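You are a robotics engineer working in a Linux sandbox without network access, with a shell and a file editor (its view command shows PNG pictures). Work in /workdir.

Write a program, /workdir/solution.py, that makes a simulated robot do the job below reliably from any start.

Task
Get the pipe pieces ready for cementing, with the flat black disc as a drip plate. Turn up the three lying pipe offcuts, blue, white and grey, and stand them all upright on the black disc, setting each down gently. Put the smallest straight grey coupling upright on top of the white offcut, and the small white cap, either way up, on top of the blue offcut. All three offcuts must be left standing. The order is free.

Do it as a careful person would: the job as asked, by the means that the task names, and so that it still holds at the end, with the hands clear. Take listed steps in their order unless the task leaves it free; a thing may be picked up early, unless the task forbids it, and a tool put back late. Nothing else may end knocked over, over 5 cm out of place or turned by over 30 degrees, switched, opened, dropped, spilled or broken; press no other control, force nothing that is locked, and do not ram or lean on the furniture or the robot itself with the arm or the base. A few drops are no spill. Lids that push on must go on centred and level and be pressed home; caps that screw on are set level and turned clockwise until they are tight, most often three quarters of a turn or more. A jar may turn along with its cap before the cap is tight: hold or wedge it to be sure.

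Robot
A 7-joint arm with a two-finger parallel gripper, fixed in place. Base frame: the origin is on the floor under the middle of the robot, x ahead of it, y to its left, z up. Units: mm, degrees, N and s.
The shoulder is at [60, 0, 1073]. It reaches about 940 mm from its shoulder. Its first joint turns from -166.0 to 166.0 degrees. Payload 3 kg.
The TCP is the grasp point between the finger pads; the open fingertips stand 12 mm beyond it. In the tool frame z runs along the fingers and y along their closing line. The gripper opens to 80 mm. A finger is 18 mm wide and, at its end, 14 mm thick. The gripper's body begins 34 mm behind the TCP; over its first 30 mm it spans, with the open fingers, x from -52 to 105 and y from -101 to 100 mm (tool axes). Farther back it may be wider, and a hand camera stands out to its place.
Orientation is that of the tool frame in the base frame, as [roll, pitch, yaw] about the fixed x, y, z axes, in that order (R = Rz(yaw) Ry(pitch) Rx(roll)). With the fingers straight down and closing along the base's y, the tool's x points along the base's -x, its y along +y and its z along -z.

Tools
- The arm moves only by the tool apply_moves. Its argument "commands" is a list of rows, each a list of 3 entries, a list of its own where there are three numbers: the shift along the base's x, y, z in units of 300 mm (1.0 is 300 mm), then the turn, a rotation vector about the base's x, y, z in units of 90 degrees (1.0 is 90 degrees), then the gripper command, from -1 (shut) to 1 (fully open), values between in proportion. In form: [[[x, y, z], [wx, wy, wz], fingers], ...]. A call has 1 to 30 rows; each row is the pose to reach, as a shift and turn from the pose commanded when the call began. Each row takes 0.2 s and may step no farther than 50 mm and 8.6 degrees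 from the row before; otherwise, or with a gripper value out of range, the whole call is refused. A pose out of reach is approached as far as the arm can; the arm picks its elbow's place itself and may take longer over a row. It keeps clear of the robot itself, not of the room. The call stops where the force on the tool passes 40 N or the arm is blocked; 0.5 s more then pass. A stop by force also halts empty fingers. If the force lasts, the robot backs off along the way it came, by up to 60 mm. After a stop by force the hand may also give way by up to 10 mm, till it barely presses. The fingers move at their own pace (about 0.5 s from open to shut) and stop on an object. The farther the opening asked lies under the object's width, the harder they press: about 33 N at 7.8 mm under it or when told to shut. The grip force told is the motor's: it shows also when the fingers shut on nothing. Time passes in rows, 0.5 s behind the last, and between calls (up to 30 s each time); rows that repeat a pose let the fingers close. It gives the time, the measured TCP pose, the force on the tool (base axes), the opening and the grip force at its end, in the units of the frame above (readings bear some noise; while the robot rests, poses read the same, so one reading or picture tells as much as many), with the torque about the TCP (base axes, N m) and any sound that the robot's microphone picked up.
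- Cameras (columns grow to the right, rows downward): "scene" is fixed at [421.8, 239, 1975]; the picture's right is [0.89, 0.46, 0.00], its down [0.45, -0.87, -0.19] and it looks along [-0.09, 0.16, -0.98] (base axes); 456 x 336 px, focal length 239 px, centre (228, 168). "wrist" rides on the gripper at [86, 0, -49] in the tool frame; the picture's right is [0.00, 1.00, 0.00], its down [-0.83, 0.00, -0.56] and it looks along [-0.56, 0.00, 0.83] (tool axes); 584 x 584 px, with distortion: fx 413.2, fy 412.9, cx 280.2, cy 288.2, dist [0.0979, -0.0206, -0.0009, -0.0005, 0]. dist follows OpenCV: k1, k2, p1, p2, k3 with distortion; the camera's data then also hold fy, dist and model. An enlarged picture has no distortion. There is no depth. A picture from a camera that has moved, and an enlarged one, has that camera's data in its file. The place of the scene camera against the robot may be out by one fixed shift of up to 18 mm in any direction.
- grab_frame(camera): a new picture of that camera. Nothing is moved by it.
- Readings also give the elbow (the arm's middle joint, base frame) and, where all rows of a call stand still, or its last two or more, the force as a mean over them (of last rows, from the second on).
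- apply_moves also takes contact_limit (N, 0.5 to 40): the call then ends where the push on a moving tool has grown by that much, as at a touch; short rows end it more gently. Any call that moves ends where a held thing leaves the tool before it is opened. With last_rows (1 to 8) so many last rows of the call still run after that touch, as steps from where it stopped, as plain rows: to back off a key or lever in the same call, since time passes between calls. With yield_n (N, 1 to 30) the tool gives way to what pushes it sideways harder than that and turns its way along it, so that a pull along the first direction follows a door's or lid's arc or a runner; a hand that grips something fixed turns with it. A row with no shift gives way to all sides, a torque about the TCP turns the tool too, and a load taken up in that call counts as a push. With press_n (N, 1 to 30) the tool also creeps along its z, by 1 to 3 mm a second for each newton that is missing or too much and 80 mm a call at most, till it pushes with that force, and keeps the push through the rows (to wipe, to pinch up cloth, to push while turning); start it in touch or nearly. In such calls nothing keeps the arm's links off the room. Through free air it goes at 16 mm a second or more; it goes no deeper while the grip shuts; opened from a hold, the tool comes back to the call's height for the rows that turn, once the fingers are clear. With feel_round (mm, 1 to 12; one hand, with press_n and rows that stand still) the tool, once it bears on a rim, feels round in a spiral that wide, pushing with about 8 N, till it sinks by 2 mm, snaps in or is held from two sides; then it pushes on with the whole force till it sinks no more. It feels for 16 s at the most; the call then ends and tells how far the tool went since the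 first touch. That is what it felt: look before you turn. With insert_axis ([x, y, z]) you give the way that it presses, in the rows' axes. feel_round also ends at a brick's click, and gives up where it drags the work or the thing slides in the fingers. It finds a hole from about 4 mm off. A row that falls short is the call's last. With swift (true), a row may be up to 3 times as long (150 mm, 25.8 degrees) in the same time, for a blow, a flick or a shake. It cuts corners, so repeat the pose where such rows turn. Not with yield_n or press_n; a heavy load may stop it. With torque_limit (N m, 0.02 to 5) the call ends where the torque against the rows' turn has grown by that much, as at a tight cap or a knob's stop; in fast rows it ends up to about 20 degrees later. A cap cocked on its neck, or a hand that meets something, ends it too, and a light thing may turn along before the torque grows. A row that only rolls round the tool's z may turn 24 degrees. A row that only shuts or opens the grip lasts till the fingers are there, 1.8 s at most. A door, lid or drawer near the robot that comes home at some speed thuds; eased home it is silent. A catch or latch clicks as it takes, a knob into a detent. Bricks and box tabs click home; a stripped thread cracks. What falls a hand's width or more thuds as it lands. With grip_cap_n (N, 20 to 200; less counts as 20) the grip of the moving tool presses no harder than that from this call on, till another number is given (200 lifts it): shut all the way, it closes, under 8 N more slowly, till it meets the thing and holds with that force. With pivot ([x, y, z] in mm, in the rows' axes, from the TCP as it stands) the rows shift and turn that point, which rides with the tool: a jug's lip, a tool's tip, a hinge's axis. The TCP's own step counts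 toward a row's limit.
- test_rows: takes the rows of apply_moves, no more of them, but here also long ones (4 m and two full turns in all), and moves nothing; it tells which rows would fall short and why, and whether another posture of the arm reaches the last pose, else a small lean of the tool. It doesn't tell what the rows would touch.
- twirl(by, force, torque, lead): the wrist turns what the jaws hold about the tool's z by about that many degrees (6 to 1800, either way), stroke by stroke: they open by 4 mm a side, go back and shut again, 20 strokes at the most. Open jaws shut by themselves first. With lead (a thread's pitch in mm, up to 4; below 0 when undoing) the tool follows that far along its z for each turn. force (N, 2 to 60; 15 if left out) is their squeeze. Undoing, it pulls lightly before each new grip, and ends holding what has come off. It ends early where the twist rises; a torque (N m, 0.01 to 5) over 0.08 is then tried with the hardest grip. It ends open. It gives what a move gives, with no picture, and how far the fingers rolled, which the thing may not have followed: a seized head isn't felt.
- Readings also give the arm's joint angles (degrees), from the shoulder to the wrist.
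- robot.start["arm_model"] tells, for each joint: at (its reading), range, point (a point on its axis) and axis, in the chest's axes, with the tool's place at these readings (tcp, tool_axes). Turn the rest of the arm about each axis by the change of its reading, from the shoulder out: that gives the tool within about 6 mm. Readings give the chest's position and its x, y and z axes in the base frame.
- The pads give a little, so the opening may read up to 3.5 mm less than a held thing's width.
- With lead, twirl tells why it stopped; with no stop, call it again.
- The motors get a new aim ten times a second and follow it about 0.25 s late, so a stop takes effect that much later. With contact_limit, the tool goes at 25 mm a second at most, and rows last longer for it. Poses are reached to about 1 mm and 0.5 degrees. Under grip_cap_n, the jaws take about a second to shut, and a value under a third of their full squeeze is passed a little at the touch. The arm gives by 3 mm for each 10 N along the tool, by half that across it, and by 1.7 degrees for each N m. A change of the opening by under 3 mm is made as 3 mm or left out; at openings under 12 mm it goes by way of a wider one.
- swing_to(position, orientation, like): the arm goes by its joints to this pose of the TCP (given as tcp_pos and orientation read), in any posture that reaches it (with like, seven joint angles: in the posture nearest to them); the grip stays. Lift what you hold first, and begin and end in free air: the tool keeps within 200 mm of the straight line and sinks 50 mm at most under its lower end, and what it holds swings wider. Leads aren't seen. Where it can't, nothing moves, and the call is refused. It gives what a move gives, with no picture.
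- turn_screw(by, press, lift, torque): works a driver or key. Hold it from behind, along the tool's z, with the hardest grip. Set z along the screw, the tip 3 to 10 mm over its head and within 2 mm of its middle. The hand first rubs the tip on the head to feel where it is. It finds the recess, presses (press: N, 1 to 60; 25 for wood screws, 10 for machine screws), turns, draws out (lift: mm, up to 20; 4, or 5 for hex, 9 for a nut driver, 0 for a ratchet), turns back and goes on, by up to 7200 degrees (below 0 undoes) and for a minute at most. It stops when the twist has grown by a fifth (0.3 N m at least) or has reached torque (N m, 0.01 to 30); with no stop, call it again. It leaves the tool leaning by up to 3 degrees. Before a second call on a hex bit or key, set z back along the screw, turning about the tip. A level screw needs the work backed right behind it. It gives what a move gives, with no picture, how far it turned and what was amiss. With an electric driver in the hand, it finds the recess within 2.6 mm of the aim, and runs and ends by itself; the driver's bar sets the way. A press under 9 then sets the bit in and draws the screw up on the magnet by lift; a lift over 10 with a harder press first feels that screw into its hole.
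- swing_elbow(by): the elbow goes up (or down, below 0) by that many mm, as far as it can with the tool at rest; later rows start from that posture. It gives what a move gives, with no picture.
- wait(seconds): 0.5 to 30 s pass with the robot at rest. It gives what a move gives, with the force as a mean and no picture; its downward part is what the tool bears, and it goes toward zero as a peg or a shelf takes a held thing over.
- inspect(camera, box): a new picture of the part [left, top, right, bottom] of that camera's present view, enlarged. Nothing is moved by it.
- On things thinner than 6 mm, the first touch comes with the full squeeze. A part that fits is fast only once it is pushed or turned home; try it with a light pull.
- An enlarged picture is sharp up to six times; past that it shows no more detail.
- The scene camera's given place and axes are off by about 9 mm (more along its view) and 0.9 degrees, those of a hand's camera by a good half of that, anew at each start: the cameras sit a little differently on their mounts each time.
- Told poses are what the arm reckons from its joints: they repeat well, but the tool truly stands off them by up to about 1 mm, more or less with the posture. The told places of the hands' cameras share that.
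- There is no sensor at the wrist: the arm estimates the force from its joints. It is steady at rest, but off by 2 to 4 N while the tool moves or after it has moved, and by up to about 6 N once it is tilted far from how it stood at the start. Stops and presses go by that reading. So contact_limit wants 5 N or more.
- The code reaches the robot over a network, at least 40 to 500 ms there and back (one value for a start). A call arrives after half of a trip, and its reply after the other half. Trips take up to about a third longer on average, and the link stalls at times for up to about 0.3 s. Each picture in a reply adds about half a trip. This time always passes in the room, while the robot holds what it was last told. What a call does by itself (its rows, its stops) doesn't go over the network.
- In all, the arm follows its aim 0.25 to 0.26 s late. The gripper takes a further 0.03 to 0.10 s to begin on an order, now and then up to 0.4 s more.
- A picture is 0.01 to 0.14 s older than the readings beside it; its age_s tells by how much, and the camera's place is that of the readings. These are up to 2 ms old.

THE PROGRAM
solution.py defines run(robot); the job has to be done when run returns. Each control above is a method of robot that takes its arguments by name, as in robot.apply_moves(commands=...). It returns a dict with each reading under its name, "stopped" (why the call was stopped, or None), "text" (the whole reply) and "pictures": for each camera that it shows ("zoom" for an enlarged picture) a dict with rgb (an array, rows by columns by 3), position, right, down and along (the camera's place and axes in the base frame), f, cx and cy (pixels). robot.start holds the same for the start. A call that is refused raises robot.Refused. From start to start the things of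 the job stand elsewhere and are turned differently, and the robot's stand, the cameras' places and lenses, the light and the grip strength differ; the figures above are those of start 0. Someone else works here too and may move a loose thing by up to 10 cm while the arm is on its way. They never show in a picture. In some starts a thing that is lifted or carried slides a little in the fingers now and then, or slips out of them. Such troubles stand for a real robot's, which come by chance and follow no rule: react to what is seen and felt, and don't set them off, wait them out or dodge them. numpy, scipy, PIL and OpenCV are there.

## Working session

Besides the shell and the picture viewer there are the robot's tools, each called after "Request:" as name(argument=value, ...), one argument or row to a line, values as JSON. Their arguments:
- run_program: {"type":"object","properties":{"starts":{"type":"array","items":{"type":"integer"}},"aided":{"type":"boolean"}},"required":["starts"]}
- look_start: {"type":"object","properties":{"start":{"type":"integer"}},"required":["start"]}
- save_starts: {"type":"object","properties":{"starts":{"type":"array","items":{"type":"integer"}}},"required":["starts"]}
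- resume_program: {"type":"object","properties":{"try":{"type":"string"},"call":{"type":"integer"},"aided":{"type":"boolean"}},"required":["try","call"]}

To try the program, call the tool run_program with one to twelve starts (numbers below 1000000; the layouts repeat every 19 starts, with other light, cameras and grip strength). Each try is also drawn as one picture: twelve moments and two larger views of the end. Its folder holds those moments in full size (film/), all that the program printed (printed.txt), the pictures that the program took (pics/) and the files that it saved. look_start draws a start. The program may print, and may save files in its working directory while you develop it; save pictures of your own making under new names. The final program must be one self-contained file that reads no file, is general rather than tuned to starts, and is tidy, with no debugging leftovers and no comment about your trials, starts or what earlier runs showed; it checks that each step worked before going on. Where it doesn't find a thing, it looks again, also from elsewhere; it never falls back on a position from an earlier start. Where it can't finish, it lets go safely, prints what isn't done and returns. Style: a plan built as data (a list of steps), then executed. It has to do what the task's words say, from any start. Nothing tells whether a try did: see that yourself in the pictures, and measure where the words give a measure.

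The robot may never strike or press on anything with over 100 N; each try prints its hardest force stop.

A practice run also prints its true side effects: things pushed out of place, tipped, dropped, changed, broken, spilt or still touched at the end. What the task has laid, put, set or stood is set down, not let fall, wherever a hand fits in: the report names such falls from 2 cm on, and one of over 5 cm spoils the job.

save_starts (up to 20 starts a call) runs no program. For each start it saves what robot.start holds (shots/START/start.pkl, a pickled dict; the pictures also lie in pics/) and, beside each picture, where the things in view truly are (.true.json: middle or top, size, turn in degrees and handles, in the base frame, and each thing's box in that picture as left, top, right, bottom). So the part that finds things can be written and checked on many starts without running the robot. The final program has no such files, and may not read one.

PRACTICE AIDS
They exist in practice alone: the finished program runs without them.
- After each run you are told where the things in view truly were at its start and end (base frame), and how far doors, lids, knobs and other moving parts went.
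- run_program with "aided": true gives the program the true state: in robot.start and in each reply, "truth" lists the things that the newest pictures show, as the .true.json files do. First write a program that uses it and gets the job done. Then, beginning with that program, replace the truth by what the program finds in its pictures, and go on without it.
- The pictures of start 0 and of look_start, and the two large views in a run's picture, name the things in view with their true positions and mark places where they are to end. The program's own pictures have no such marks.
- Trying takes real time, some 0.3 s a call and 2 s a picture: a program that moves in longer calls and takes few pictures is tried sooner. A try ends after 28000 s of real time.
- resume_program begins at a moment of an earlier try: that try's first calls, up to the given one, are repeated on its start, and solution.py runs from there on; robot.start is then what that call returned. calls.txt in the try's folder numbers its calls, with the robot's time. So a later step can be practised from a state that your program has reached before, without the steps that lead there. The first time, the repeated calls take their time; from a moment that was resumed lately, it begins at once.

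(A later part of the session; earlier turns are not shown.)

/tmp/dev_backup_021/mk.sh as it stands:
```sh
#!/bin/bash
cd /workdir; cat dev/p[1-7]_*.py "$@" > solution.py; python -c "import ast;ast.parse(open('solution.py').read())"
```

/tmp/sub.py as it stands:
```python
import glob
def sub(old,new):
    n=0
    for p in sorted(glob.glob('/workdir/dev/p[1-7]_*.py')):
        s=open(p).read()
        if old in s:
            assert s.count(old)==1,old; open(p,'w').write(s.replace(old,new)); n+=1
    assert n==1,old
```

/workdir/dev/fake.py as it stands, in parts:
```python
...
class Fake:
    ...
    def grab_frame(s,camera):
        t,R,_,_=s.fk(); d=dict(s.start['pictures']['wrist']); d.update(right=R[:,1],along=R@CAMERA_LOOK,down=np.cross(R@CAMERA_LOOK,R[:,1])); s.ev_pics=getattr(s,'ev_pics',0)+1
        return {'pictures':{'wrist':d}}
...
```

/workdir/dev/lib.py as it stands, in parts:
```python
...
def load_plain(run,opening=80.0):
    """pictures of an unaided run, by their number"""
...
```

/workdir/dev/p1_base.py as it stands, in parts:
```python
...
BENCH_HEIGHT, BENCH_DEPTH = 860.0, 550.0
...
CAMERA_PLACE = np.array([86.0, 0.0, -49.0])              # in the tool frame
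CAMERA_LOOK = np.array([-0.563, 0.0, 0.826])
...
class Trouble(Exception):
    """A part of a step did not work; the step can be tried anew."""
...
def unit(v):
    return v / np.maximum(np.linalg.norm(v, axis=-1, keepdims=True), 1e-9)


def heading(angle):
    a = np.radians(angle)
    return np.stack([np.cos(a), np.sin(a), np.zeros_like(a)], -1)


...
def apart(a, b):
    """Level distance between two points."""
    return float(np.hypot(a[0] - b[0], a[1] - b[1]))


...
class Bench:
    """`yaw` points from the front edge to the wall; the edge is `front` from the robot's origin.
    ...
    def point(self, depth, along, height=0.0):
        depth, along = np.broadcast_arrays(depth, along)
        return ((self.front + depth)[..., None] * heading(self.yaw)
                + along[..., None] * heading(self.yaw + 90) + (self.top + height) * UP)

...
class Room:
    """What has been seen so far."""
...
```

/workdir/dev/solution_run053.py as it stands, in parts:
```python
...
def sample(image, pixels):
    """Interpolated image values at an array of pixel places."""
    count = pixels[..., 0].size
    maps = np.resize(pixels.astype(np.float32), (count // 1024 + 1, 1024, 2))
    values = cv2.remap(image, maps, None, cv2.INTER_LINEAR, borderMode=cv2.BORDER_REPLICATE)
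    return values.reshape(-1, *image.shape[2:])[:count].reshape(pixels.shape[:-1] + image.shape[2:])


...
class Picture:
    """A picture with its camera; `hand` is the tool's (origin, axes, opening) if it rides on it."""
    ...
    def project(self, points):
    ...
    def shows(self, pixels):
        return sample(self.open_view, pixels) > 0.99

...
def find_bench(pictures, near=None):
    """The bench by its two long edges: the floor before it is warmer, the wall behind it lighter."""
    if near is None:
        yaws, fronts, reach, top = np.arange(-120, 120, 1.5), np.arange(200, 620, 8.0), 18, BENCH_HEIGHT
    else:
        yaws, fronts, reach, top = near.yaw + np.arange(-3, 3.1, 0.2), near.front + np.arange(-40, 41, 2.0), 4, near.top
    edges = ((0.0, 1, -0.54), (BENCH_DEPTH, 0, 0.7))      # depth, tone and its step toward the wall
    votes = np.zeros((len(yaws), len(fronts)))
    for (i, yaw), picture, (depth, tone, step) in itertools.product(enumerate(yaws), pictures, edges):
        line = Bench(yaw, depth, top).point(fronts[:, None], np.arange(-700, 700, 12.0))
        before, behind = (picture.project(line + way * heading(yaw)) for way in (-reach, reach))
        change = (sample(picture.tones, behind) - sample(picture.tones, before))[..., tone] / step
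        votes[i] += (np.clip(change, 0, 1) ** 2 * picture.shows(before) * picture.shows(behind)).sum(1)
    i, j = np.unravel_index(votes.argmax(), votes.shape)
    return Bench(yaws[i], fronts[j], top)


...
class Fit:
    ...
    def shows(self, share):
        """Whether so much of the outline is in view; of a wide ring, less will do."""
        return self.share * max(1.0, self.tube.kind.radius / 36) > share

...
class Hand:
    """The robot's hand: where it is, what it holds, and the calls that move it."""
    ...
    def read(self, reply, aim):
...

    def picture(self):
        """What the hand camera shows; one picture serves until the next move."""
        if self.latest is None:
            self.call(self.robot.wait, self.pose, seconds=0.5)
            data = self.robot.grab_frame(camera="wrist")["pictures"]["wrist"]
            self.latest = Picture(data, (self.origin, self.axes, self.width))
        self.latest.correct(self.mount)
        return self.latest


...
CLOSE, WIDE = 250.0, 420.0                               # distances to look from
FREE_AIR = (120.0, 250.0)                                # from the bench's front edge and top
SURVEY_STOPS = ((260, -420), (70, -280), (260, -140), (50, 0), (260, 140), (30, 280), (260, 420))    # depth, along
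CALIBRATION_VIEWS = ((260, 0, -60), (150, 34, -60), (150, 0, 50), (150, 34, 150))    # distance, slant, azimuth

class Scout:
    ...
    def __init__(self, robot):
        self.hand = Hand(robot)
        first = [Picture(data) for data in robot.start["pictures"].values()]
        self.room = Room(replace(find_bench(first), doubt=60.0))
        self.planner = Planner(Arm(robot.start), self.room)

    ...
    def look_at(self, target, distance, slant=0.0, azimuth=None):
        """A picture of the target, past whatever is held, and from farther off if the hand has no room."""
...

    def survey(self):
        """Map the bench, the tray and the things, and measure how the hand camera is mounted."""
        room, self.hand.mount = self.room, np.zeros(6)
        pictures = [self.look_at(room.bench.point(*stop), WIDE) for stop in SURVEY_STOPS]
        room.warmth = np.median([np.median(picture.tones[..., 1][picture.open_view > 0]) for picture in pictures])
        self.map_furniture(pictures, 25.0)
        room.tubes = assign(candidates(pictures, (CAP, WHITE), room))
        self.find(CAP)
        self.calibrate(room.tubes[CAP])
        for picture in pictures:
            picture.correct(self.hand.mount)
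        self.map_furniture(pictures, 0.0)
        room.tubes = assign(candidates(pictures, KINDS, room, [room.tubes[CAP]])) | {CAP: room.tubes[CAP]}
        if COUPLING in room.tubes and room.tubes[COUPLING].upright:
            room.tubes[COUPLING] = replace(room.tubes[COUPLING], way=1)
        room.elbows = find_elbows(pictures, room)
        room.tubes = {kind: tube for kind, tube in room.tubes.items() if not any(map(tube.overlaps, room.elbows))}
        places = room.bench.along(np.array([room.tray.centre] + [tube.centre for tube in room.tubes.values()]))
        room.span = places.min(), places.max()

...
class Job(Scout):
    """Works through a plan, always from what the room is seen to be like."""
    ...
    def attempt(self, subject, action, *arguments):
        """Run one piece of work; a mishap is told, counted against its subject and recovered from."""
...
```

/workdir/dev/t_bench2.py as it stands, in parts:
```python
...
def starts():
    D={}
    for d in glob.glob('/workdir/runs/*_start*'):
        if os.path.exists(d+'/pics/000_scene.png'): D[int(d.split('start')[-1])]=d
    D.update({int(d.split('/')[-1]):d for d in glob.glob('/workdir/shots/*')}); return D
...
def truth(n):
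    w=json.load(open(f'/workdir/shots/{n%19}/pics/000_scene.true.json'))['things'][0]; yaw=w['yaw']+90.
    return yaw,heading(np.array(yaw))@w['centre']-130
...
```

```bash
cd /workdir; cat dev/lib.py; cat dev/t_bench.py; ls runs/053_start534/pics | head -30; cat dev/p7_job.py
```

```text
import pickle,glob,time,sys
for f in sorted(glob.glob('/workdir/dev/p[1-4]_*.py')): exec(open(f).read())
KINDS_BY_NAME={k.name:k for k in (GREY,WHITE,BLUE,CAP,COUPLING,MIDDLE_COUPLING,LARGE_COUPLING,DISC)}
def true_tube(kind,t):
    c=np.array(t['centre'],float)
    if t['tilt']<45 or t['tilt']>135: return Tube(kind,c,UP)
    return Tube(kind,c,heading(np.array(t['yaw']+90.0)))
def load(run):
    L=pickle.load(open(run+'/log.pkl','rb'))
    for l in L:
        ax=Rotation.from_euler('xyz',l['last']['orientation'],degrees=True).as_matrix()
        l['pic']=Picture(l['data'],(np.array(l['last']['tcp_pos']),ax,l['last']['grip_width']))
    return L
def draw(pic,tubes,scale=1):
    im=cv2.resize(pic.data['rgb'][...,::-1].copy(),None,fx=scale,fy=scale,interpolation=cv2.INTER_CUBIC)
    for t in tubes:
        p,w=outline(t.kind,t.centre[None],t.axis[None],pic.origin)
        for a,b in zip(p[0],w[0]):
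            if np.linalg.norm(b)>0:
                u,v=((pic.project(np.array([a-.25*b,a+.25*b]))+.5)*scale-.5)
                cv2.line(im,tuple((u*16).astype(int)),tuple((v*16).astype(int)),(0,255,0),1,cv2.LINE_AA,4)
    return im
def sheet(ims,n=4,size=400,name='pics/sheet.png'):
    ims=[cv2.resize(i,(size,size),interpolation=cv2.INTER_AREA) for i in ims]
    while len(ims)%n: ims.append(np.zeros_like(ims[0]))
    cv2.imwrite(name,np.vstack([np.hstack(ims[i:i+n]) for i in range(0,len(ims),n)]))
np.set_printoptions(precision=2,suppress=True,linewidth=170)
Z=np.zeros(3)
def calibrated(run):
    L=load(run); S=[]
    for l in L:
        if l['tag']!='calib': continue
        p=l['pic']; t=true_tube(CAP,l['truth'][CAP.name])
        f=fit_tube(p,t,[(16*a,Z) for a in np.eye(3)],p.open_view).tube
        S.append((p,(f.centre-p.origin)@p.axes))
    m,c,e=solve_mount(S,868.)
    for l in L: l['pic'].correct(m)
    return L
def truths(l): return {k:true_tube(k,l['truth'][n]) for n,k in KINDS_BY_NAME.items() if n in l['truth']}
def load_plain(run,opening=80.0):
    """pictures of an unaided run, by their number"""
    import json; from PIL import Image
    P={}
    for f in sorted(glob.glob(run+'/pics/*_wrist.json')):
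        d=json.load(open(f)); d['rgb']=np.array(Image.open(f[:-4]+'png').convert('RGB'))
        cam=Rotation.from_matrix(np.c_[d['right'],d['down'],d['along']]).as_matrix()
        lk=unit(CAMERA_LOOK); inner=np.c_[[0,1,0],np.cross(lk,[0,1,0]),lk]
        ax=cam@inner.T
        P[int(f.split('/')[-1][:3])]=Picture(d,(np.array(d['position'])-ax@CAMERA_PLACE,ax,opening))
    return P
import pickle,time,numpy as np,glob,json,os
exec(''.join(open(f).read() for f in sorted(glob.glob('dev/p[1-3]_*.py'))))
for s in sorted(map(int,os.listdir('shots'))):
    d=pickle.load(open(f'shots/{s}/start.pkl','rb'))
    T=json.load(open(f'shots/{s}/pics/000_scene.true.json'))['things']; w=T[0]; yaw=w['yaw']+90; front=heading(np.array(yaw))@w['centre']-130
    t=time.time(); P=[Picture(d['pictures']['scene']),Picture(d['pictures']['wrist'])]
    b=find_bench(P); b2=find_bench(P,b)
    print(s,round(b.yaw-yaw,1),round(b.front-front),'|',round(b2.yaw-yaw,1),round(b2.front-front))
000_scene.json
000_scene.png
000_wrist.json
000_wrist.png
005_wrist.json
005_wrist.png
010_wrist.json
010_wrist.png
014_wrist.json
014_wrist.png
019_wrist.json
019_wrist.png
024_wrist.json
024_wrist.png
029_wrist.json
029_wrist.png
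033_wrist.json
033_wrist.png
039_wrist.json
039_wrist.png
045_wrist.json
045_wrist.png
050_wrist.json
050_wrist.png
057_wrist.json
057_wrist.png
066_wrist.json
066_wrist.png
071_wrist.json
071_wrist.png
# --------------------------------------------------------------------------- doing the job

MOST_MISHAPS = 12                                        # for any one thing
ELBOW_ROOM = 220.0                                       # things this close may bar the way to another

# Leans for taking a thing, in groups; the most wished first.
TO_TURN_UP = (42, 46, 38, 52, 58), (-60,)
ONTO_DISC = (35, 45, 20), (-35,)
OUT_OF_TRAY = (-15, 8, 0), (-30, -38), (16, 25, 35)
ONTO_OFFCUT = (-38, -30, -45), (-15, 8, 0), (16, 25, 35)
TO_LAY_DOWN = ((46, -58, 39),)
TO_SHIFT_STANDING = ((8, 0, 16, -15, -25, 25, -35, 35, -45),)
TO_SHIFT_LYING = ((90, 75, 62, -75, 50, -60),)


class Job(Scout):
    """Works through a plan, always from what the room is seen to be like."""

    def __init__(self, robot, plan):
        super().__init__(robot)
        self.plan = plan
        self.mishaps = Counter()
        self.failed_poses = []
        self.blank_readings = 0
        self.sought = None              # a thing that others are being put aside for

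    # ---- choosing how to take a thing and where to put it

    def places_on_base(self, step):
        """Where the thing's middle may go, and a cost for each place; the cheapest first."""
        base, rise = self.room.tubes[step.base], UP * step.thing.length / 2
        if step.base != DISC:
            return (base.top + rise)[None], np.zeros(1)
        ahead = bearing(base.centre - self.planner.arm.shoulder)
        wished = {other.thing: base.top + other.spot[0] * heading(ahead) + other.spot[1] * heading(ahead + 90)
                  for other in self.plan if other.base == DISC and not self.is_done(other)}
        feet = np.vstack([wished.pop(step.thing)] + [base.top + out * heading(ahead + np.arange(0.0, 360, 600 / out))
                                                     for out in (15, 30, 48)])
        free = self.free_around(feet + 12 * UP, step.thing, DISC)
        cost = np.linalg.norm(feet - feet[0], axis=1) / 12 + np.maximum(48 - free, 0) / 2
        for spot in wished.values():
            cost += np.maximum(64 - np.linalg.norm(feet - spot, axis=1), 0) / 4
        best = ranked(np.where(free > 30, cost, np.inf))
        return feet[best] + rise, cost[best]

    def places_on_bench(self, tube, upright):
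        """Free places on the bench near the thing, to put it down and take it anew."""
        room = self.room
        feet = room.bench.point(np.arange(110.0, 300, 45)[:, None], np.arange(*room.span, 40)).reshape(-1, 3)
        free = self.free_around(feet + 3 * UP, tube.kind) - (0 if upright else tube.kind.length / 2)
        reach = np.linalg.norm((feet - self.planner.arm.shoulder)[:, :2], axis=1)
        cost = (np.linalg.norm((feet - tube.centre)[:, :2], axis=1) / 200 + np.abs(reach - 600) / 200
                + np.maximum(120 - free, 0) / 15)
        best = ranked(np.where(free > 45, cost, np.inf))[:12]
        return feet[best] + UP * (tube.kind.length / 2 if upright else tube.kind.radius * FLAT), cost[best]

    def free_around(self, points, *ignored):
        """Distance from the points to the tray and to the other things."""
        free = [tube.distance(points) for kind, tube in self.room.tubes.items() if kind not in ignored]
        return np.min(free + [self.room.tray.beyond(points, TRAY_OUTSIDE)], axis=0)

    def failures(self, poses):
        """How often a pose like each of these has been tried in vain."""
        return np.array([sum(stretch(pose, failed, 15, 15) < 1 for failed in self.failed_poses) for pose in poses])

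    def discouragement(self, poses):
        """A cost for having failed in such a pose, which after a second time rules it out."""
        failures = self.failures(poses)
        return np.where(failures < 2, failures, np.inf)

    def ways_to_place(self, held, places, upright, slack=0.0):
        """(middle, azimuth) pairs for setting the held thing down, the best first."""
        places, shape = list(zip(*places)), hand_shape(release_opening(held.kind)) - (0, 0, 0, slack)
        for first in range(0, len(places), 8):
            centres, azimuths, costs = map(np.array, zip(*[
                (centre, azimuth, cost) for centre, cost in places[first:first + 8]
                for azimuth in self.planner.azimuths(centre)]))
            poses = place_poses(held, centres, azimuths, upright)
            costs = costs + self.planner.rate(standoff(poses), poses, shape) + self.failures(poses)
            if np.isfinite(costs).any():
                return [(centres[i], azimuths[i]) for i in ranked(costs)]
        return []

    def ways_to_pick(self, tube, grip):
        """Poses for taking the thing in this grip, the best first."""
        poses = pick_poses(tube, grip, self.planner.azimuths(tube.centre, 7.5))
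        cost = self.planner.rate(self.planner.hover(poses), poses, hand_shape(grip.opening))
        cost += self.discouragement(poses) + np.abs(poses[:, 3] - self.hand.pose[3]) / 1000
        return poses[ranked(cost)]

    def choose_grip(self, kind, step=None):
        """A grip and poses that take the thing to its base or, failing that, aside; None if there are none."""
        room, tube = self.room, self.room.tubes[kind]
        if room.borne_by(kind):
            return None
        options = []                                        # leans, places and whether it ends upright
        if tube.upright and tube.way < 0:
            options.append((TO_LAY_DOWN, self.places_on_bench(tube, False), False))
        elif tube.unread:                                   # all its sides show once it stands free
            options.append((TO_SHIFT_STANDING if tube.upright else TO_TURN_UP, self.places_on_bench(tube, True), True))
        elif step is not None and self.is_ready(step.base):
            leans = (TO_TURN_UP if not tube.upright else ONTO_DISC if step.base == DISC
                     else OUT_OF_TRAY if room.tray.holds(tube.centre) else ONTO_OFFCUT)
            options.append((leans, self.places_on_base(step), True))
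        options.append((TO_SHIFT_STANDING if tube.upright else TO_SHIFT_LYING,
                        self.places_on_bench(tube, tube.upright), tube.upright))
        for leans, places, upright in options:
            for grip in (grip for group in leans for grip in grips(kind, group)):
                poses = self.ways_to_pick(tube, grip)
                with room.without(kind):
                    if len(poses) and self.ways_to_place(as_held(tube, grip, poses[0, :3], tool_axes(poses[0])),
                                                         places, upright):
                        return grip, poses
        return self.choose_askew_grip(tube)

    def choose_askew_grip(self, tube):
        """A grip and poses that get a short, lying thing out of where no square grip fits; None if there are none."""
        if not tube.upright and tube.kind.short:
            for short, opening, lean in itertools.product((0.0, 8.0, 16.0), (42.0, 50.0, 58.0), TO_SHIFT_LYING[0]):
                grip = Grip(lean, tube.kind.length / 2 - short, opening, askew=True)
                poses = self.ways_to_pick(tube, grip)
                if len(poses):
                    return grip, poses
        return None

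    def choose_blocker(self, kind, spared):
        """The thing to put aside first so that this one can be taken; None if that would not help."""
        room = self.room
        gaps = {other: apart(tube.centre, room.tubes[kind].centre) for other, tube in room.tubes.items()
                if other in TOP_DOWN and other not in (kind, DISC, *spared)}
        near = [other for other in sorted(gaps, key=gaps.get) if gaps[other] < ELBOW_ROOM]
        with room.without(*near):
            if not near or self.choose_grip(kind) is None:
                return None
        for other in near:
            with room.without(other, *room.borne_by(other)):
                if self.choose_grip(kind) is not None:
                    return other
        return near[0]

    def strokes(self, tube):
        """Free strokes along the ground that give the thing more room, the best first."""
        room, skin = self.room, tube.skin()
        first, step = (room.tray.yaw, 9) if tube.upright else (bearing(tube.axis), 30 if tube.kind.short else 90)
        strokes = np.vstack([length * heading(first + np.arange(0.0, 360, step)) for length in (26.0, 42.0, 60.0)])
        brink, cost = min(10.0, room.bench.depth(skin).min() - 5), np.full(len(strokes), np.inf)
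        with room.without(DISC):
            for i, stroke in enumerate(strokes):
                swept = skin[skin[:, 2] > tube.centre[2]] + np.linspace(STILL, stroke, 8)[1:, None]
                gain = room.crowding(tube.centre) - room.crowding(tube.centre + stroke)
                if gain > 0.01 and room.distances(swept).min() > 1.5 and room.bench.depth(skin + stroke).min() > brink:
                    cost[i] = np.linalg.norm(stroke) / 1500 - gain
        return strokes[ranked(cost)]

    def choose_rake(self, tube):
        """Poses to begin in, a stroke, whether the fingers go on top for want of room behind, and their opening."""
        planner = self.planner
        with self.room.without(tube.kind):
            for on_top, stroke, opening in itertools.product((False, True), self.strokes(tube), (FULL_OPENING, 0.0)):
                shape = hand_shape(opening)
                poses = rake_poses(tube, bearing(stroke), planner.azimuths(tube.centre).mean(), opening, on_top)
                for way in (STILL, stroke):
                    poses = poses[planner.gap(shifted(poses, way), shape[::9]) > 0]
                cost = sum(planner.rate(ends, poses, shape) for ends in (planner.hover(poses), shifted(poses, stroke)))
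                cost += np.abs(poses[:, 4:]).sum(1) / 60 + self.discouragement(poses)
                if np.isfinite(cost).any():
                    return poses[ranked(cost)], stroke + 3 * unit(stroke), on_top, opening
        raise Cornered(f"found no way to take the {tube.kind.name}")

    # ---- picking and placing

    def take(self, kind, step=None, spared=()):
        """Pick the thing up. If there is no way to it, put aside what bars it, or get it into the open."""
        for _ in range(6):
            if choice := self.choose_grip(kind, step):
                self.pick(kind, *choice)
                if choice[0].askew:
                    self.let_go()
                return
            if blocker := self.choose_blocker(kind, spared):
                self.sought = self.sought or kind
                spared += (blocker,)
                self.find(blocker)
                self.take(blocker, None, spared + (kind,))
                if self.hand.held is not None:
                    self.put_aside()
            else:
                self.rake(kind)
            self.find(kind)
        raise Cornered(f"the {kind.name} is still out of the fingers' reach")

    def rake(self, kind):
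        """Draw the thing with a fingertip to where there is more room round it."""
        hand, room = self.hand, self.room
        poses, stroke, on_top, opening = self.choose_rake(room.tubes[kind])
        self.failed_poses.append(poses[0])
        hand.set_fingers(opening)
        hovers = self.planner.hover(poses)
        pose = poses[(hovers == self.approach(kind, hovers)).all(1).argmax()]
        if hand.feel_toward(shifted(pose, 5 * on_top * UP), 6, 2.5):
            raise Knock(f"the hand met something over the {kind.name}")
        if on_top:
            hand.feel_toward(shifted(pose, -6 * UP), 5, 0.6)
            pose = shifted(hand.pose, -1.0 * UP)
        if hand.feel_toward(shifted(pose, stroke), 9, 2.5):
            raise Knock(f"the {kind.name} met something as it was drawn")
        room.tubes[kind] = replace(room.tubes[kind], centre=room.tubes[kind].centre + stroke)
        self.failed_poses.pop()
        back = shifted(hand.pose, 4 * UP if on_top else -2 * unit(stroke))
        hand.follow([hand.pose, back, shifted(back, (self.planner.hover(pose) - pose)[:3])], 0.5)

    def pick(self, kind, grip, poses):
        hand, room = self.hand, self.room
        self.failed_poses.append(poses[0])
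        hand.set_fingers(grip.opening)
        hover = self.approach(kind, self.planner.hover(poses))
        tube = room.tubes[kind]
        poses = pick_poses(tube, grip, hover[3] + np.array([-20.0, 0.0, 20.0]))
        pose = poses[np.abs(poses[:, 3] - hover[3]).argmin()]
        hand.settle_at(self.planner.hover(pose, 0.7 * HOVER))
        if not hand.feel_toward(pose, 10, 5.0):
            hand.settle_at(pose)
        elif hand.pose[2] < pose[2] + 8:                    # the fingertips are on the ground already
            hand.settle_at(shifted(hand.pose, 2 * UP))
        else:
            raise Knock(f"the fingers met something over the {kind.name}")
        held = as_held(tube, grip, hand.origin, hand.axes)
        hand.set_fingers(0.0)
        if not -4.2 < hand.width - 2 * kind.radius < (kind.length if grip.askew else 4.2):
            hand.set_fingers(grip.opening)
            raise Knock(f"the fingers did not close on the {kind.name}")
        hand.held = held
        del room.tubes[kind]
        self.failed_poses.pop()
        hand.follow([hand.pose, self.planner.hover(pose, 25.0)], 0.6)

    def measure_load(self):
        """See how the held thing sits now; the pads keep it centred along their closing line."""
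        fit = fit_load(self.hand.picture(), self.hand.held)
        if fit.support > 0.4:
            leeway = np.array([np.inf, 2.0, np.inf])
            self.hand.held = replace(fit.tube, centre=np.clip(fit.tube.centre, -leeway, leeway))

    def set_down(self, places, upright, base=None):
        """Carry the held thing to one of the places, lower it till it touches, and let go."""
        hand, room, kind = self.hand, self.room, self.hand.held.kind
        self.measure_load()
        ways = self.ways_to_place(hand.held, places, upright) or self.ways_to_place(hand.held, places, upright, 2.5)
        if not ways:
            raise Unreachable(f"found no place for the {kind.name}")
        goals = standoff(place_poses(hand.held, *map(np.array, zip(*ways)), upright))
        if base is None:
            goal, shift = self.travel(goals), STILL
        else:
            before = room.tubes[base]
            goal = self.approach(base, goals)
            shift = room.tubes[base].centre - before.centre
        centre, azimuth = ways[np.abs(goals - goal).sum(1).argmin()]
        centre = centre + shift
        self.failed_poses.append(place_poses(hand.held, [centre], [azimuth], upright)[0])
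        for _ in range(2):
            self.measure_load()
            (pose,) = place_poses(hand.held, [centre], [azimuth], upright)
            if self.planner.gap(pose[None], hand_shape(release_opening(kind)))[0] < -3.5:
                raise Trouble(f"the {kind.name} has slid too far in the fingers")
            above = shifted(pose, 13 * UP)
            if above[2] > hand.pose[2] + 3:                 # it has slid down, so rise before going across
                hand.settle_at(shifted(hand.pose, (above - hand.pose)[2] * UP))
            hand.settle_at(above)
        if not hand.feel_toward(shifted(pose, -10 * UP), 5, 0.8):
            hand.follow([hand.pose, shifted(pose, 25 * UP)], 0.5)
            raise Knock(f"the {kind.name} met nothing to stand on")
        placed = Tube(kind, centre, UP if upright else heading(bearing(hand.load[0].axis)), hand.held.way)
        room.tubes[kind], hand.held = placed, None
        self.failed_poses.pop()
        room.doubtful.add(kind)
        hand.set_fingers(release_opening(kind))
        hand.follow([hand.pose, standoff(hand.pose)], 0.5)
        if self.sight(hand.picture(), placed, 5, strict=True):
            room.note(placed)

    def put_aside(self):
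        """Set the held thing on the bench: standing if it is held about upright or is to be read, else lying."""
        (tube,) = self.hand.load
        steep = tube.unread or (abs(tube.axis[2]) > (0.3 if tube.kind.short else 0.7) and tube.way >= 0)
        for upright in (steep, not steep):
            with suppress(Unreachable):
                return self.set_down(self.places_on_bench(tube, upright), upright)
        self.let_go()
        raise Knock(f"the {tube.kind.name} had to be put down askew")

    def let_go(self):
        """Lower the held thing, however it sits in the fingers, till it touches the bench, and leave it."""
        hand, room, kind = self.hand, self.room, self.hand.held.kind
        centres, costs = self.places_on_bench(hand.load[0], False)
        turns = np.array([0.0, -50.0, 50.0])
        azimuths = np.tile(hand.pose[3] + turns, len(centres))
        poses = posed(np.repeat(centres, len(turns), axis=0) + 90 * UP, azimuths, *hand.pose[4:])
        poses[:, :3] -= tool_axes(poses) @ hand.held.centre
        with suppress(Unreachable):
            self.travel(poses[ranked((costs[:, None] + np.abs(turns) / 50).ravel() + self.planner.strain(poses))])
        while hand.pose[2] > room.bench.top and not hand.feel_toward(shifted(hand.pose, -40 * UP), 6, 2.0):
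            pass
        room.tubes[kind], hand.held = room.landed(hand.load[0]), None
        room.doubtful.add(kind)
        hand.set_fingers(hand.width + 13)
        hand.follow([hand.pose, standoff(hand.pose)], 0.5)

    # ---- working through the plan

    def is_done(self, step):
        return (self.room.stands_on(step.thing, step.base) and self.is_ready(step.base)
                and (not step.thing.marked or self.room.tubes[step.thing].way > 0))

    def is_ready(self, base):
        return all(self.is_done(step) for step in self.plan if step.thing == base)

    def next_step(self):
        """The first step that is open, can be tried and has not been given up; a sought thing's comes first."""
        steps = [step for step in self.plan if not self.is_done(step) and self.mishaps[step.thing] < MOST_MISHAPS]
        sought = [step for step in steps if step.thing == self.sought]
        return next(iter(sought + [step for step in steps if self.is_ready(step.base)]), None)

    def do(self, step):
        hand, room = self.hand, self.room
        if step.base not in room.tubes:
            self.find(step.base)
        if hand.held is None:
            self.find(step.thing)
            if room.tubes[step.thing].unread:
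                self.read_way_up(step.thing)
                self.blank_readings += room.tubes[step.thing].unread
            if room.tubes[step.thing].unread and self.blank_readings > 3:
                print(f"The print on the {step.thing.name} does not show, so its way up is a guess.")
                room.tubes[step.thing] = replace(room.tubes[step.thing], way=1)
            if self.is_done(step):
                return
            self.take(step.thing, step)
        if hand.held is None:                               # it was only got into the open
            return
        if self.is_ready(step.base) and hand.held.way >= 0 and not hand.held.unread:
            with suppress(Unreachable):
                return self.set_down(self.places_on_base(step), True, step.base)
        self.mishaps[step.thing] += 1
        self.put_aside()

    def recover(self, trouble):
        """After a mishap: back away, and doubt whatever may have been knocked."""
        hand, room = self.hand, self.room
        if hand.dropped is not None:
            room.tubes[hand.dropped.kind] = room.landed(hand.dropped)
            room.doubtful.add(hand.dropped.kind)
            hand.dropped = None
        if isinstance(trouble, Cornered):                   # folded tighter, the arm has more ways near its base
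            self.planner.arm.fold = FULL_FOLD
        if isinstance(trouble, Knock):
            room.doubtful |= {kind for kind, tube in room.tubes.items()
                              if kind in TOP_DOWN and apart(tube.centre, hand.origin) < 150}
        if self.planner.gap(hand.pose[None], hand.shape)[0] < 20:
            ways_out = [[hand.pose, away] for away in (shifted(hand.pose, 50 * UP), standoff(hand.pose))]
            with suppress(Trouble):
                hand.follow(max(ways_out, key=lambda path: self.planner.gap(sampled(path)[1:], hand.shape).min()), 0.5)

    def attempt(self, subject, action, *arguments):
        """Run one piece of work; a mishap is told, counted against its subject and recovered from."""
        try:
            action(*arguments)
            return True
        except Trouble as trouble:
            print(f"Trying again: {trouble}.")
            self.mishaps[subject] += trouble.weight
            self.recover(trouble)
            return False

    def work(self):
        hand, room = self.hand, self.room
        if not any(self.attempt(None, self.survey) for _ in range(4)):
            return
        reviewed = False
        for _ in range(MOST_MISHAPS * 12):
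            step = self.next_step()
            in_doubt = [kind for kind in TOP_DOWN if kind in room.doubtful and self.mishaps[kind] < MOST_MISHAPS
                        and (step is None or kind != step.thing)]
            if in_doubt:
                self.attempt(in_doubt[0], self.find, in_doubt[0])
            elif hand.held is not None and (step is None or step.thing != hand.held.kind or self.flipped):
                self.attempt(hand.held.kind, self.put_aside)
            elif step is not None:
                if self.attempt(step.thing, self.do, step):
                    self.sought = None
                reviewed = False
            elif not reviewed:
                room.doubtful |= set(TOP_DOWN)
                reviewed = True
            else:
                return


def run(robot):
    job = Job(robot, PLAN)
    try:
        job.work()
    except Exception as error:                              # whatever it was, leave the room safe
        print(f"Stopped early: {error!r}.")
    if job.hand.held is not None:
        with suppress(Trouble):
            job.let_go()
    for step in PLAN:
        if not job.is_done(step) or step.thing in job.room.doubtful:
            print(f"Not done: the {step.thing.name} is not seen standing on the {step.base.name}.")
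```

```bash
cd /workdir; mkdir -p dev/old6; cp dev/p[1-7]_*.py dev/old6/; python - <<'E'
exec(open('/tmp/sub.py').read())
sub('''    edges = ((0.0, 1, -0.54), (BENCH_DEPTH, 0, 0.7))      # depth, tone and its step toward the wall
    votes = np.zeros((len(yaws), len(fronts)))
    for (i, yaw), picture, (depth, tone, step) in itertools.product(enumerate(yaws), pictures, edges):
        line = Bench(yaw, depth, top).point(fronts[:, None], np.arange(-700, 700, 12.0))
        before, behind = (picture.project(line + way * heading(yaw)) for way in (-reach, reach))
        change = (sample(picture.tones, behind) - sample(picture.tones, before))[..., tone] / step
        votes[i] += (np.clip(change, 0, 1) ** 2 * picture.shows(before) * picture.shows(behind)).sum(1)
''','''    front, back = (0.0, 1, -0.54, 1.0), (BENCH_DEPTH, 0, 0.7, 0.5)    # depth, tone, its step wallward, weight
    views = [(picture, front) for picture in pictures]
    views += [(picture, back) for picture in pictures if picture.hand]    # the shelf hides it from the scene camera
    votes = np.zeros((len(yaws), len(fronts)))
    for (i, yaw), (picture, (depth, tone, step, weight)) in itertools.product(enumerate(yaws), views):
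        line = Bench(yaw, depth, top).point(fronts[:, None], np.arange(-700, 700, 12.0))
        before, behind = (picture.project(line + way * heading(yaw)) for way in (-reach, reach))
        change = (sample(picture.tones, behind) - sample(picture.tones, before))[..., tone] / step
        votes[i] += weight * (np.clip(change, 0, 1) ** 2 * picture.shows(before) * picture.shows(behind)).sum(1)
''')
sub('''SURVEY_STOPS = ((260, -420), (70, -280), (260, -140), (50, 0), (260, 140), (30, 280), (260, 420))    # depth, along
''','''FRONT_STOPS = ((30, 280), (50, 0), (70, -280))           # depth and along, to survey from
BACK_STOPS = ((260, -420), (260, -140), (260, 140), (260, 420))
''')
sub('''        self.hand = Hand(robot)
        first = [Picture(data) for data in robot.start["pictures"].values()]
        self.room = Room(replace(find_bench(first), doubt=60.0))
''','''        self.hand, first = Hand(robot), robot.start["pictures"]
        self.overview = [Picture(first["scene"]), self.hand.as_picture(first["wrist"])]
        self.room = Room(replace(find_bench(self.overview), doubt=60.0))
''')
sub('''    def picture(self):
''','''    def as_picture(self, data):
        return Picture(data, (self.origin, self.axes, self.width))

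    def picture(self):
''')
sub('''            data = self.robot.grab_frame(camera="wrist")["pictures"]["wrist"]
            self.latest = Picture(data, (self.origin, self.axes, self.width))
''','''            self.latest = self.as_picture(self.robot.grab_frame(camera="wrist")["pictures"]["wrist"])
''')
sub('''    def survey(self):
        """Map the bench, the tray and the things, and measure how the hand camera is mounted."""
        room, self.hand.mount = self.room, np.zeros(6)
        pictures = [self.look_at(room.bench.point(*stop), WIDE) for stop in SURVEY_STOPS]
''','''    def look_along_front(self):
        """Pictures of the bench's front edge, which make sure of it before the hand goes near the shelf."""
        room, guess = self.room, self.room.bench
        pictures = [self.look_at(guess.point(*stop), WIDE) for stop in FRONT_STOPS]
        room.bench = replace(find_bench(self.overview + pictures), doubt=guess.doubt)
        if max(apart(guess.point(*stop), room.bench.point(*stop)) for stop in FRONT_STOPS) > 80:
            raise Trouble("the bench is not where it seemed to be")
        return pictures

    def survey(self):
        """Map the bench, the tray and the things, and measure how the hand camera is mounted."""
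        room, self.hand.mount = self.room, np.zeros(6)
        pictures = self.look_along_front() + [self.look_at(room.bench.point(*stop), WIDE) for stop in BACK_STOPS]
''')
E
cat > dev/t_bench3.py <<'E'
"""first estimate on all starts; re-estimate from the front row of past surveys; refinement old vs new"""
import sys; part=int(sys.argv[1]); __name__='x'; exec(open('/workdir/dev/t_bench2.py').read())
old={}; exec(''.join(open(f).read() for f in sorted(glob.glob('/workdir/dev/old6/p[1-3]_*.py'))),old)
def overview(d):
    s,w=first(d); dd=w.data
    cam=Rotation.from_matrix(np.c_[dd['right'],dd['down'],dd['along']]).as_matrix(); lk=unit(CAMERA_LOOK); ax=cam@np.c_[[0,1,0],np.cross(lk,[0,1,0]),lk].T
    return [s,Picture(dd,(np.array(dd['position'])-ax@CAMERA_PLACE,ax,80.))]
E1=[]
for n,d in sorted(starts().items()):
    if n%2!=part: continue
    y,f=truth(n); P=overview(d); b=find_bench(P); E1.append((abs(b.yaw-y),abs(b.front-f),n))
    if n>=500 and n<600 and n!=535:
        S=list(load_plain(d).values())[1:8]
        if len(S)<7: continue
        t=time.time(); b2=find_bench(P+S[1::2]); t=time.time()-t; b3=find_bench(S,b2); b4=old['find_bench'](S,b2)
        print(n,'first',b.yaw-round(y),round(b.front-f),'front row',b2.yaw-round(y),round(b2.front-f),'refined',round(b3.yaw-y,1),round(b3.front-f),'old',round(b4.yaw-y,1),round(b4.front-f),'t',round(t,1))
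print(sorted(E1)[-3:],sorted(E1,key=lambda e:e[1])[-3:])
E
(python dev/t_bench3.py 0 > /tmp/b0.txt & python dev/t_bench3.py 1 > /tmp/b1.txt; wait); cat /tmp/b0.txt /tmp/b1.txt
```

```text
500 first 0.0 4 front row 0.0 4 refined 0.0 6 old 0.0 6 t 1.1
502 first 0.0 -30 front row -3.0 -6 refined 0.0 2 old 0.0 2 t 1.2
504 first 0.0 38 front row -1.5 -2 refined 0.3 0 old 0.3 2 t 1.1
508 first 0.0 14 front row 0.0 14 refined 0.2 2 old 0.2 2 t 1.2
510 first -1.5 22 front row 0.0 6 refined 0.2 4 old 0.2 4 t 1.2
512 first 0.0 -2 front row 0.0 -2 refined -0.2 0 old 0.8 4 t 1.1
514 first 0.0 10 front row 0.0 10 refined 0.0 8 old 0.0 8 t 1.2
516 first 1.5 -12 front row 0.0 -4 refined -0.4 0 old -0.4 0 t 1.1
518 first -3.0 -4 front row 0.0 12 refined 0.4 4 old 0.4 4 t 1.1
520 first 0.0 2 front row 0.0 2 refined 0.2 -4 old 0.2 -4 t 1.1
522 first 0.0 -12 front row -1.5 -4 refined 0.3 -2 old 0.3 -2 t 1.0
524 first 1.5 -2 front row 0.0 6 refined -0.2 2 old -0.2 2 t 1.1
526 first 0.0 12 front row 0.0 12 refined -0.2 0 old -0.2 0 t 1.1
528 first 0.0 2 front row 0.0 2 refined 0.2 2 old 0.2 2 t 1.1
530 first 1.5 -6 front row 1.5 -6 refined -0.1 -4 old -0.1 -4 t 1.0
532 first 0.0 10 front row 0.0 10 refined 0.0 0 old 0.0 0 t 1.1
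534 first 1.5 -12 front row 0.0 -4 refined -0.2 0 old -0.2 0 t 1.2
536 first 0.0 12 front row 0.0 12 refined 0.0 0 old 0.0 0 t 1.1
[(np.float64(3.0), np.float64(3.8239892355007328), 518), (np.float64(3.0), np.float64(4.0), 2016), (np.float64(3.0), np.float64(4.17601076449921), 2056)] [(np.float64(0.0), np.float64(30.028570699745615), 502), (np.float64(0.0), np.float64(30.380592228744092), 2024), (np.float64(0.0), np.float64(38.38059222874409), 504)]
501 first 0.0 2 front row 0.0 2 refined 0.0 -6 old 0.0 -6 t 1.2
503 first 0.0 -4 front row 0.0 4 refined 0.2 4 old 0.2 4 t 1.2
505 first 0.0 -2 front row 0.0 6 refined 0.0 -2 old 0.0 -2 t 1.1
507 first 0.0 4 front row 0.0 4 refined 0.0 0 old 0.0 0 t 1.2
509 first -1.5 10 front row 0.0 2 refined -0.2 -6 old -0.2 -6 t 1.3
511 first 0.0 2 front row 0.0 2 refined 0.2 -4 old 0.2 -4 t 1.2
513 first 0.0 26 front row 1.5 10 refined 0.1 6 old 0.7 8 t 1.2
515 first -1.5 12 front row -1.5 12 refined -0.1 6 old 0.1 6 t 1.2
517 first 0.0 4 front row 0.0 4 refined -0.2 -4 old 0.2 -2 t 1.1
519 first 1.5 4 front row 0.0 12 refined -0.2 0 old -0.2 0 t 1.2
521 first 0.0 -30 front row 0.0 -14 refined 0.2 -2 old 0.2 -2 t 1.1
523 first 0.0 6 front row 0.0 6 refined 0.6 0 old 0.6 0 t 1.0
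525 first 0.0 -28 front row 1.5 4 refined 0.1 2 old 0.1 2 t 1.1
527 first 0.0 -2 front row 0.0 6 refined 0.0 -6 old 0.0 -6 t 1.1
529 first 0.0 22 front row 0.0 22 refined -0.2 6 old -0.2 6 t 1.0
531 first 0.0 22 front row 0.0 14 refined 0.0 4 old 0.0 4 t 1.0
533 first 0.0 10 front row 0.0 10 refined 0.0 0 old 0.0 0 t 1.2
[(np.float64(1.5), np.float64(51.82398923550079), 405), (np.float64(3.0), np.float64(14.380592228744092), 2051), (np.float64(3.0), np.float64(27.82398923550079), 403)] [(np.float64(0.0), np.float64(30.028570699745615), 521), (np.float64(1.5), np.float64(43.82398923550073), 117), (np.float64(1.5), np.float64(51.82398923550079), 405)]
```

```bash
cd /workdir; cat dev/mk.sh; (timeout 560 python dev/fake.py 0 19 > /tmp/f0.txt 2>&1 & timeout 560 python dev/fake.py 19 19 > /tmp/f1.txt 2>&1; wait); cat /tmp/f0.txt /tmp/f1.txt | cut -c1-200
```

```text
#!/bin/bash
cd /workdir; cat dev/p[1-7]_*.py "$@" > solution.py; mkdir -p /tmp/imp; cd /tmp/imp; python -c "import runpy;runpy.run_path('/workdir/solution.py')['run']" && echo built
0 OK   calls 204 tests 42 swings 0 minj6 26 cpu 14 [] ['slip grey offcut', 'moved white offcut', 'slip white cap'] {}
1 OK   calls 164 tests 30 swings 1 minj6 26 cpu 8 [] [] {}
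2 OK   calls 171 tests 34 swings 1 minj6 20 cpu 12 [] ['moved smallest coupling'] {}
3 OK   calls 173 tests 34 swings 0 minj6 23 cpu 20 [] ['moved smallest coupling', 'rake'] {}
4 OK   calls 156 tests 28 swings 0 minj6 13 cpu 9 [] [] {}
5 OK   calls 169 tests 28 swings 0 minj6 21 cpu 10 [] [] {}
6 OK   calls 168 tests 32 swings 0 minj6 20 cpu 10 [] ['moved blue offcut'] {}
7 OK   calls 189 tests 33 swings 1 minj6 11 cpu 11 [] [] {}
8 OK   calls 155 tests 28 swings 0 minj6 15 cpu 10 [] [] {}
9 OK   calls 169 tests 30 swings 1 minj6 25 cpu 9 [] [] {}
10 OK   calls 178 tests 32 swings 1 minj6 16 cpu 10 [] [] {}
11 OK   calls 174 tests 32 swings 0 minj6 30 cpu 11 [] ['moved smallest coupling'] {}
12 OK   calls 168 tests 34 swings 1 minj6 38 cpu 10 [] ['slip grey offcut'] {}
13 OK   calls 155 tests 28 swings 0 minj6 24 cpu 11 [] [] {}
14 OK   calls 159 tests 29 swings 0 minj6 25 cpu 10 [] ['moved grey offcut'] {}
15 OK   calls 176 tests 28 swings 0 minj6 21 cpu 10 [] [] {}
16 OK   calls 172 tests 32 swings 0 minj6 32 cpu 11 [] ['moved blue offcut'] {}
17 OK   calls 165 tests 32 swings 0 minj6 17 cpu 9 [] ['moved grey offcut'] {}
18 OK   calls 157 tests 28 swings 0 minj6 31 cpu 8 [] [] {}
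19 OK   calls 146 tests 29 swings 0 minj6 23 cpu 8 [] [] {}
20 OK   calls 235 tests 47 swings 0 minj6 27 cpu 25 [] ['slip grey offcut', 'moved smallest coupling', 'rake', 'rake', 'slip white cap'] {}
21 OK   calls 215 tests 37 swings 1 minj6 17 cpu 14 [] ['moved grey offcut'] {}
22 OK   calls 180 tests 33 swings 0 minj6 23 cpu 14 ['hand'] ['moved white cap', 'slip white cap'] {}
23 OK   calls 180 tests 34 swings 0 minj6 13 cpu 12 [] ['moved white offcut', 'rake'] {}
24 OK   calls 164 tests 29 swings 0 minj6 24 cpu 10 [] ['moved white cap'] {}
25 OK   calls 214 tests 38 swings 0 minj6 31 cpu 19 [] ['slip grey offcut', 'moved smallest coupling', 'rake'] {}
26 OK   calls 255 tests 43 swings 1 minj6 11 cpu 28 [] ['moved blue offcut', 'slip grey offcut', 'rake'] {}
27 OK   calls 167 tests 32 swings 0 minj6 15 cpu 12 [] ['moved white offcut'] {}
28 OK   calls 169 tests 30 swings 1 minj6 25 cpu 9 [] [] {}
29 OK   calls 171 tests 33 swings 1 minj6 24 cpu 11 [] ['moved smallest coupling'] {}
30 OK   calls 193 tests 34 swings 0 minj6 30 cpu 18 [] ['moved smallest coupling', 'rake'] {}
31 OK   calls 151 tests 29 swings 1 minj6 38 cpu 8 [] [] {}
32 OK   calls 194 tests 36 swings 0 minj6 20 cpu 13 [] ['slip white offcut', 'moved smallest coupling'] {}
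33 OK   calls 182 tests 32 swings 0 minj6 20 cpu 10 [] ['moved blue offcut'] {}
34 OK   calls 204 tests 37 swings 0 minj6 16 cpu 57 [] ['slip blue offcut', 'slip blue offcut'] {}
35 OK   calls 169 tests 30 swings 1 minj6 32 cpu 10 [] ['moved white cap'] {}
36 OK   calls 178 tests 32 swings 0 minj6 17 cpu 10 [] ['moved smallest coupling'] {}
37 OK   calls 184 tests 34 swings 0 minj6 32 cpu 12 [] ['moved white offcut', 'rake'] {}
```

```bash
cd /workdir; cat > /tmp/hook_wrong.py <<'E'


_init = Job.__init__
def _wrong(self, robot, plan):
    _init(self, robot, plan)
    b = self.room.bench
    self.room.bench = replace(b, front=b.front + 236) if b.yaw > 20 else replace(b, yaw=b.yaw + 39, front=b.front - 75)
    print('first', b, 'forced to', self.room.bench)
Job.__init__ = _wrong
def _work(self):
    print([self.attempt(None, self.survey) or self.attempt(None, self.survey)], self.room.bench, self.room.tray)
    print({k.name: t.centre.round() for k, t in self.room.tubes.items()})
Job.work = _work
E
dev/mk.sh /tmp/hook_wrong.py; sed -i 's/if d.min()<-2: s.hits.add(.hand.)/if d.min()<-2: s.hits.add("hand"); V and print("HIT",d.min(1).round(),[k.name for k in s.room.tubes])/' dev/fake.py; python dev/fake.py 22 1 -v | grep -v '^    ' | head -60
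```

```text
built
> survey
> find white cap
> find grey offcut
MOVED white cap [547. 202. 868.]
> choose_grip grey offcut grey offcut
  GRIP (Grip(lean=42, depth=20.0, opening=46.0, askew=False), array([580., 184., 877.,  45., -48.,   0.]))
> pick grey offcut
HIT [  2. 140. 188. 506. 438. 517.  63.   7.  61.  -7. 109. 299. 299. 404.
 404. 324. 324.] ['middle coupling', 'large coupling', 'smallest coupling', 'white offcut', 'grey offcut', 'blue offcut', 'white cap', 'black disc']
HIT [  2. 140. 188. 506. 438. 517.  63.   7.  61.  -7. 109. 299. 299. 404.
 404. 324. 324.] ['middle coupling', 'large coupling', 'smallest coupling', 'white offcut', 'grey offcut', 'blue offcut', 'white cap', 'black disc']
HIT [  6. 136. 188. 506. 438. 517.  64.  63.  -6. 111. 300. 299. 405. 404.
 325. 324.] ['middle coupling', 'large coupling', 'smallest coupling', 'white offcut', 'blue offcut', 'white cap', 'black disc']
> set_down black disc
> find white offcut
> choose_grip white offcut white offcut
  GRIP (Grip(lean=42, depth=20.0, opening=46.0, askew=False), array([459., 304., 877.,  45., -48.,   0.]))
> pick white offcut
> set_down black disc
> find blue offcut
> choose_grip blue offcut blue offcut
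  GRIP (Grip(lean=42, depth=20.0, opening=46.0, askew=False), array([700.,  64., 877.,  45., -48.,   0.]))
> pick blue offcut
> set_down black disc
> find smallest coupling
> choose_grip smallest coupling smallest coupling
  GRIP (Grip(lean=-38, depth=1.1142857142857143, opening=36.0, askew=False), array([162., 659., 902.,  -1., -38.,   0.]))
> pick smallest coupling
> set_down white offcut
> find white cap
> choose_grip white cap white cap
  GRIP (Grip(lean=-38, depth=np.float64(-1.497082321211586), opening=48.0, askew=False), array([547., 202., 877.,   7., -38.,   0.]))
> pick white cap
> set_down blue offcut
SLIP white cap [703. 127. 868.] [0. 0. 1.]
Trying again: the white cap is no longer in the fingers.
> recover
> find white cap
> choose_grip white cap white cap
  GRIP (Grip(lean=-38, depth=np.float64(-1.497082321211586), opening=48.0, askew=False), array([703., 127., 877.,  49., -38.,   0.]))
> pick white cap
> set_down blue offcut
> find white cap
22 OK   calls 180 tests 33 swings 0 minj6 23 cpu 13 ['hand'] ['moved white cap', 'slip white cap'] {}
```

Request:
run_program(
  starts=[535,519],
  aided=true,
)

```text
start 535: the program ran to its end; ended at 102 s after 63 calls; force stops 0; side effects: none; picture: runs/058_start535/film.png
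truly, at the start (base frame, mm): pipe offcut middle [438.0, 283.0, 875.0], turned -45.0 degrees; reactor disc middle [893.0, 219.0, 863.0], turned -66.0 degrees; pipe coupling middle [163.0, 659.0, 884.0], turned -136.0 degrees; pipe offcut middle [566.0, 170.0, 875.0], turned -45.0 degrees; pipe offcut middle [668.0, 32.0, 875.0], turned -45.0 degrees; end cap middle [480.0, 207.0, 868.0], turned -140.0 degrees; cable gland middle [689.0, 548.0, 1219.0], turned 168.0 degrees; small parts bin middle [689.0, 548.0, 1230.0], turned -135.0 degrees
truly, at the end (base frame, mm): pipe offcut middle [438.0, 283.0, 875.0], turned -45.0 degrees; reactor disc middle [893.0, 219.0, 863.0], turned -66.0 degrees; pipe coupling middle [163.0, 659.0, 884.0], turned -136.0 degrees; pipe offcut middle [566.0, 170.0, 875.0], turned -45.0 degrees; pipe offcut middle [668.0, 32.0, 875.0], turned -45.0 degrees; end cap middle [480.0, 207.0, 868.0], turned -140.0 degrees; pipe elbow middle [382.0, 588.0, 883.0], turned -122.0 degrees; parts tray middle [283.0, 594.0, 915.0], turned -132.0 degrees
first Bench(yaw=np.float64(45.0), front=np.float64(360.0), top=860.0, doubt=60.0, low_from=-inf) forced to Bench(yaw=np.float64(45.0), front=np.float64(596.0), top=860.0, doubt=60.0, low_from=-inf)
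Trying again: the bench is not where it seemed to be.
[True] Bench(yaw=np.float64(45.300000000000004), front=np.float64(380.0), top=860.0, doubt=10.0, low_from=np.float64(9.398850464599661)) Tray(centre=array([282.11141305, 594.15217767, 860.        ]), yaw=np.float64(48.16418650618416), doubt=0.0)
{'blue offcut': array([669.,  32., 875.]), 'grey offcut': array([566., 170., 875.]), 'black disc': array([892., 220., 864.]), 'large coupling': array([220., 616., 892.]), 'middle coupling': array([128., 611., 887.]), 'smallest coupling': array([162., 660., 884.]), 'white offcut': array([438., 284., 875.]), 'white cap': array([480., 208., 868.])}
Not done: the grey offcut is not seen standing on the black disc.
Not done: the white offcut is not seen standing on the black disc.
Not done: the blue offcut is not seen standing on the black disc.
Not done: the smallest coupling is not seen standing on the white offcut.
Not done: the white cap is not seen standing on the blue offcut.

start 519: the program ran to its end; ended at 93 s after 63 calls; force stops 0; side effects: none; picture: runs/058_start519/film.png
truly, at the start (base frame, mm): pipe offcut middle [474.0, 247.0, 875.0], turned -45.0 degrees; reactor disc middle [692.0, 298.0, 863.0], turned 99.0 degrees; pipe coupling middle [198.0, 623.0, 884.0], turned -136.0 degrees; pipe offcut middle [601.0, 134.0, 875.0], turned -45.0 degrees; pipe offcut middle [704.0, -4.0, 875.0], turned -45.0 degrees; end cap middle [521.0, 76.0, 868.0], turned 74.0 degrees; small parts bin middle [725.0, 513.0, 1230.0], turned -135.0 degrees; flare nut middle [803.0, 435.0, 1214.0], turned 101.0 degrees; small parts bin middle [803.0, 435.0, 1230.0], turned -135.0 degrees; pipe elbow middle [418.0, 553.0, 883.0], turned -122.0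 degrees; small parts bin middle [569.0, 668.0, 1200.0], turned -135.0 degrees; parts tray middle [318.0, 559.0, 915.0], turned -132.0 degrees; small parts bin middle [880.0, 357.0, 1230.0], turned -135.0 degrees; pipe coupling middle [256.0, 580.0, 892.0], turned -131.0 degrees; pipe elbow middle [354.0, 619.0, 880.0], turned -138.0 degrees
truly, at the end (base frame, mm): pipe offcut middle [474.0, 247.0, 875.0], turned -45.0 degrees; reactor disc middle [692.0, 298.0, 863.0], turned 99.0 degrees; pipe coupling middle [198.0, 623.0, 884.0], turned -136.0 degrees; pipe offcut middle [601.0, 134.0, 875.0], turned -45.0 degrees; pipe offcut middle [704.0, -4.0, 875.0], turned -45.0 degrees; end cap middle [521.0, 76.0, 868.0], turned 74.0 degrees
first Bench(yaw=np.float64(48.0), front=np.float64(376.0), top=860.0, doubt=60.0, low_from=-inf) forced to Bench(yaw=np.float64(48.0), front=np.float64(612.0), top=860.0, doubt=60.0, low_from=-inf)
Trying again: the bench is not where it seemed to be.
[True] Bench(yaw=np.float64(45.0), front=np.float64(380.0), top=860.0, doubt=10.0, low_from=np.float64(-38.28171943022744)) Tray(centre=array([318.39011284, 558.40800701, 860.        ]), yaw=np.float64(48.03961697362434), doubt=0.0)
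{'blue offcut': array([704.,  -3., 875.]), 'black disc': array([692., 298., 864.]), 'white offcut': array([474., 247., 875.]), 'large coupling': array([256., 580., 892.]), 'smallest coupling': array([199., 623., 884.]), 'middle coupling': array([165., 575., 887.]), 'grey offcut': array([602., 134., 875.]), 'white cap': array([521.,  76., 868.])}
Not done: the grey offcut is not seen standing on the black disc.
Not done: the white offcut is not seen standing on the black disc.
Not done: the blue offcut is not seen standing on the black disc.
Not done: the smallest coupling is not seen standing on the white offcut.
Not done: the white cap is not seen standing on the blue offcut.
```

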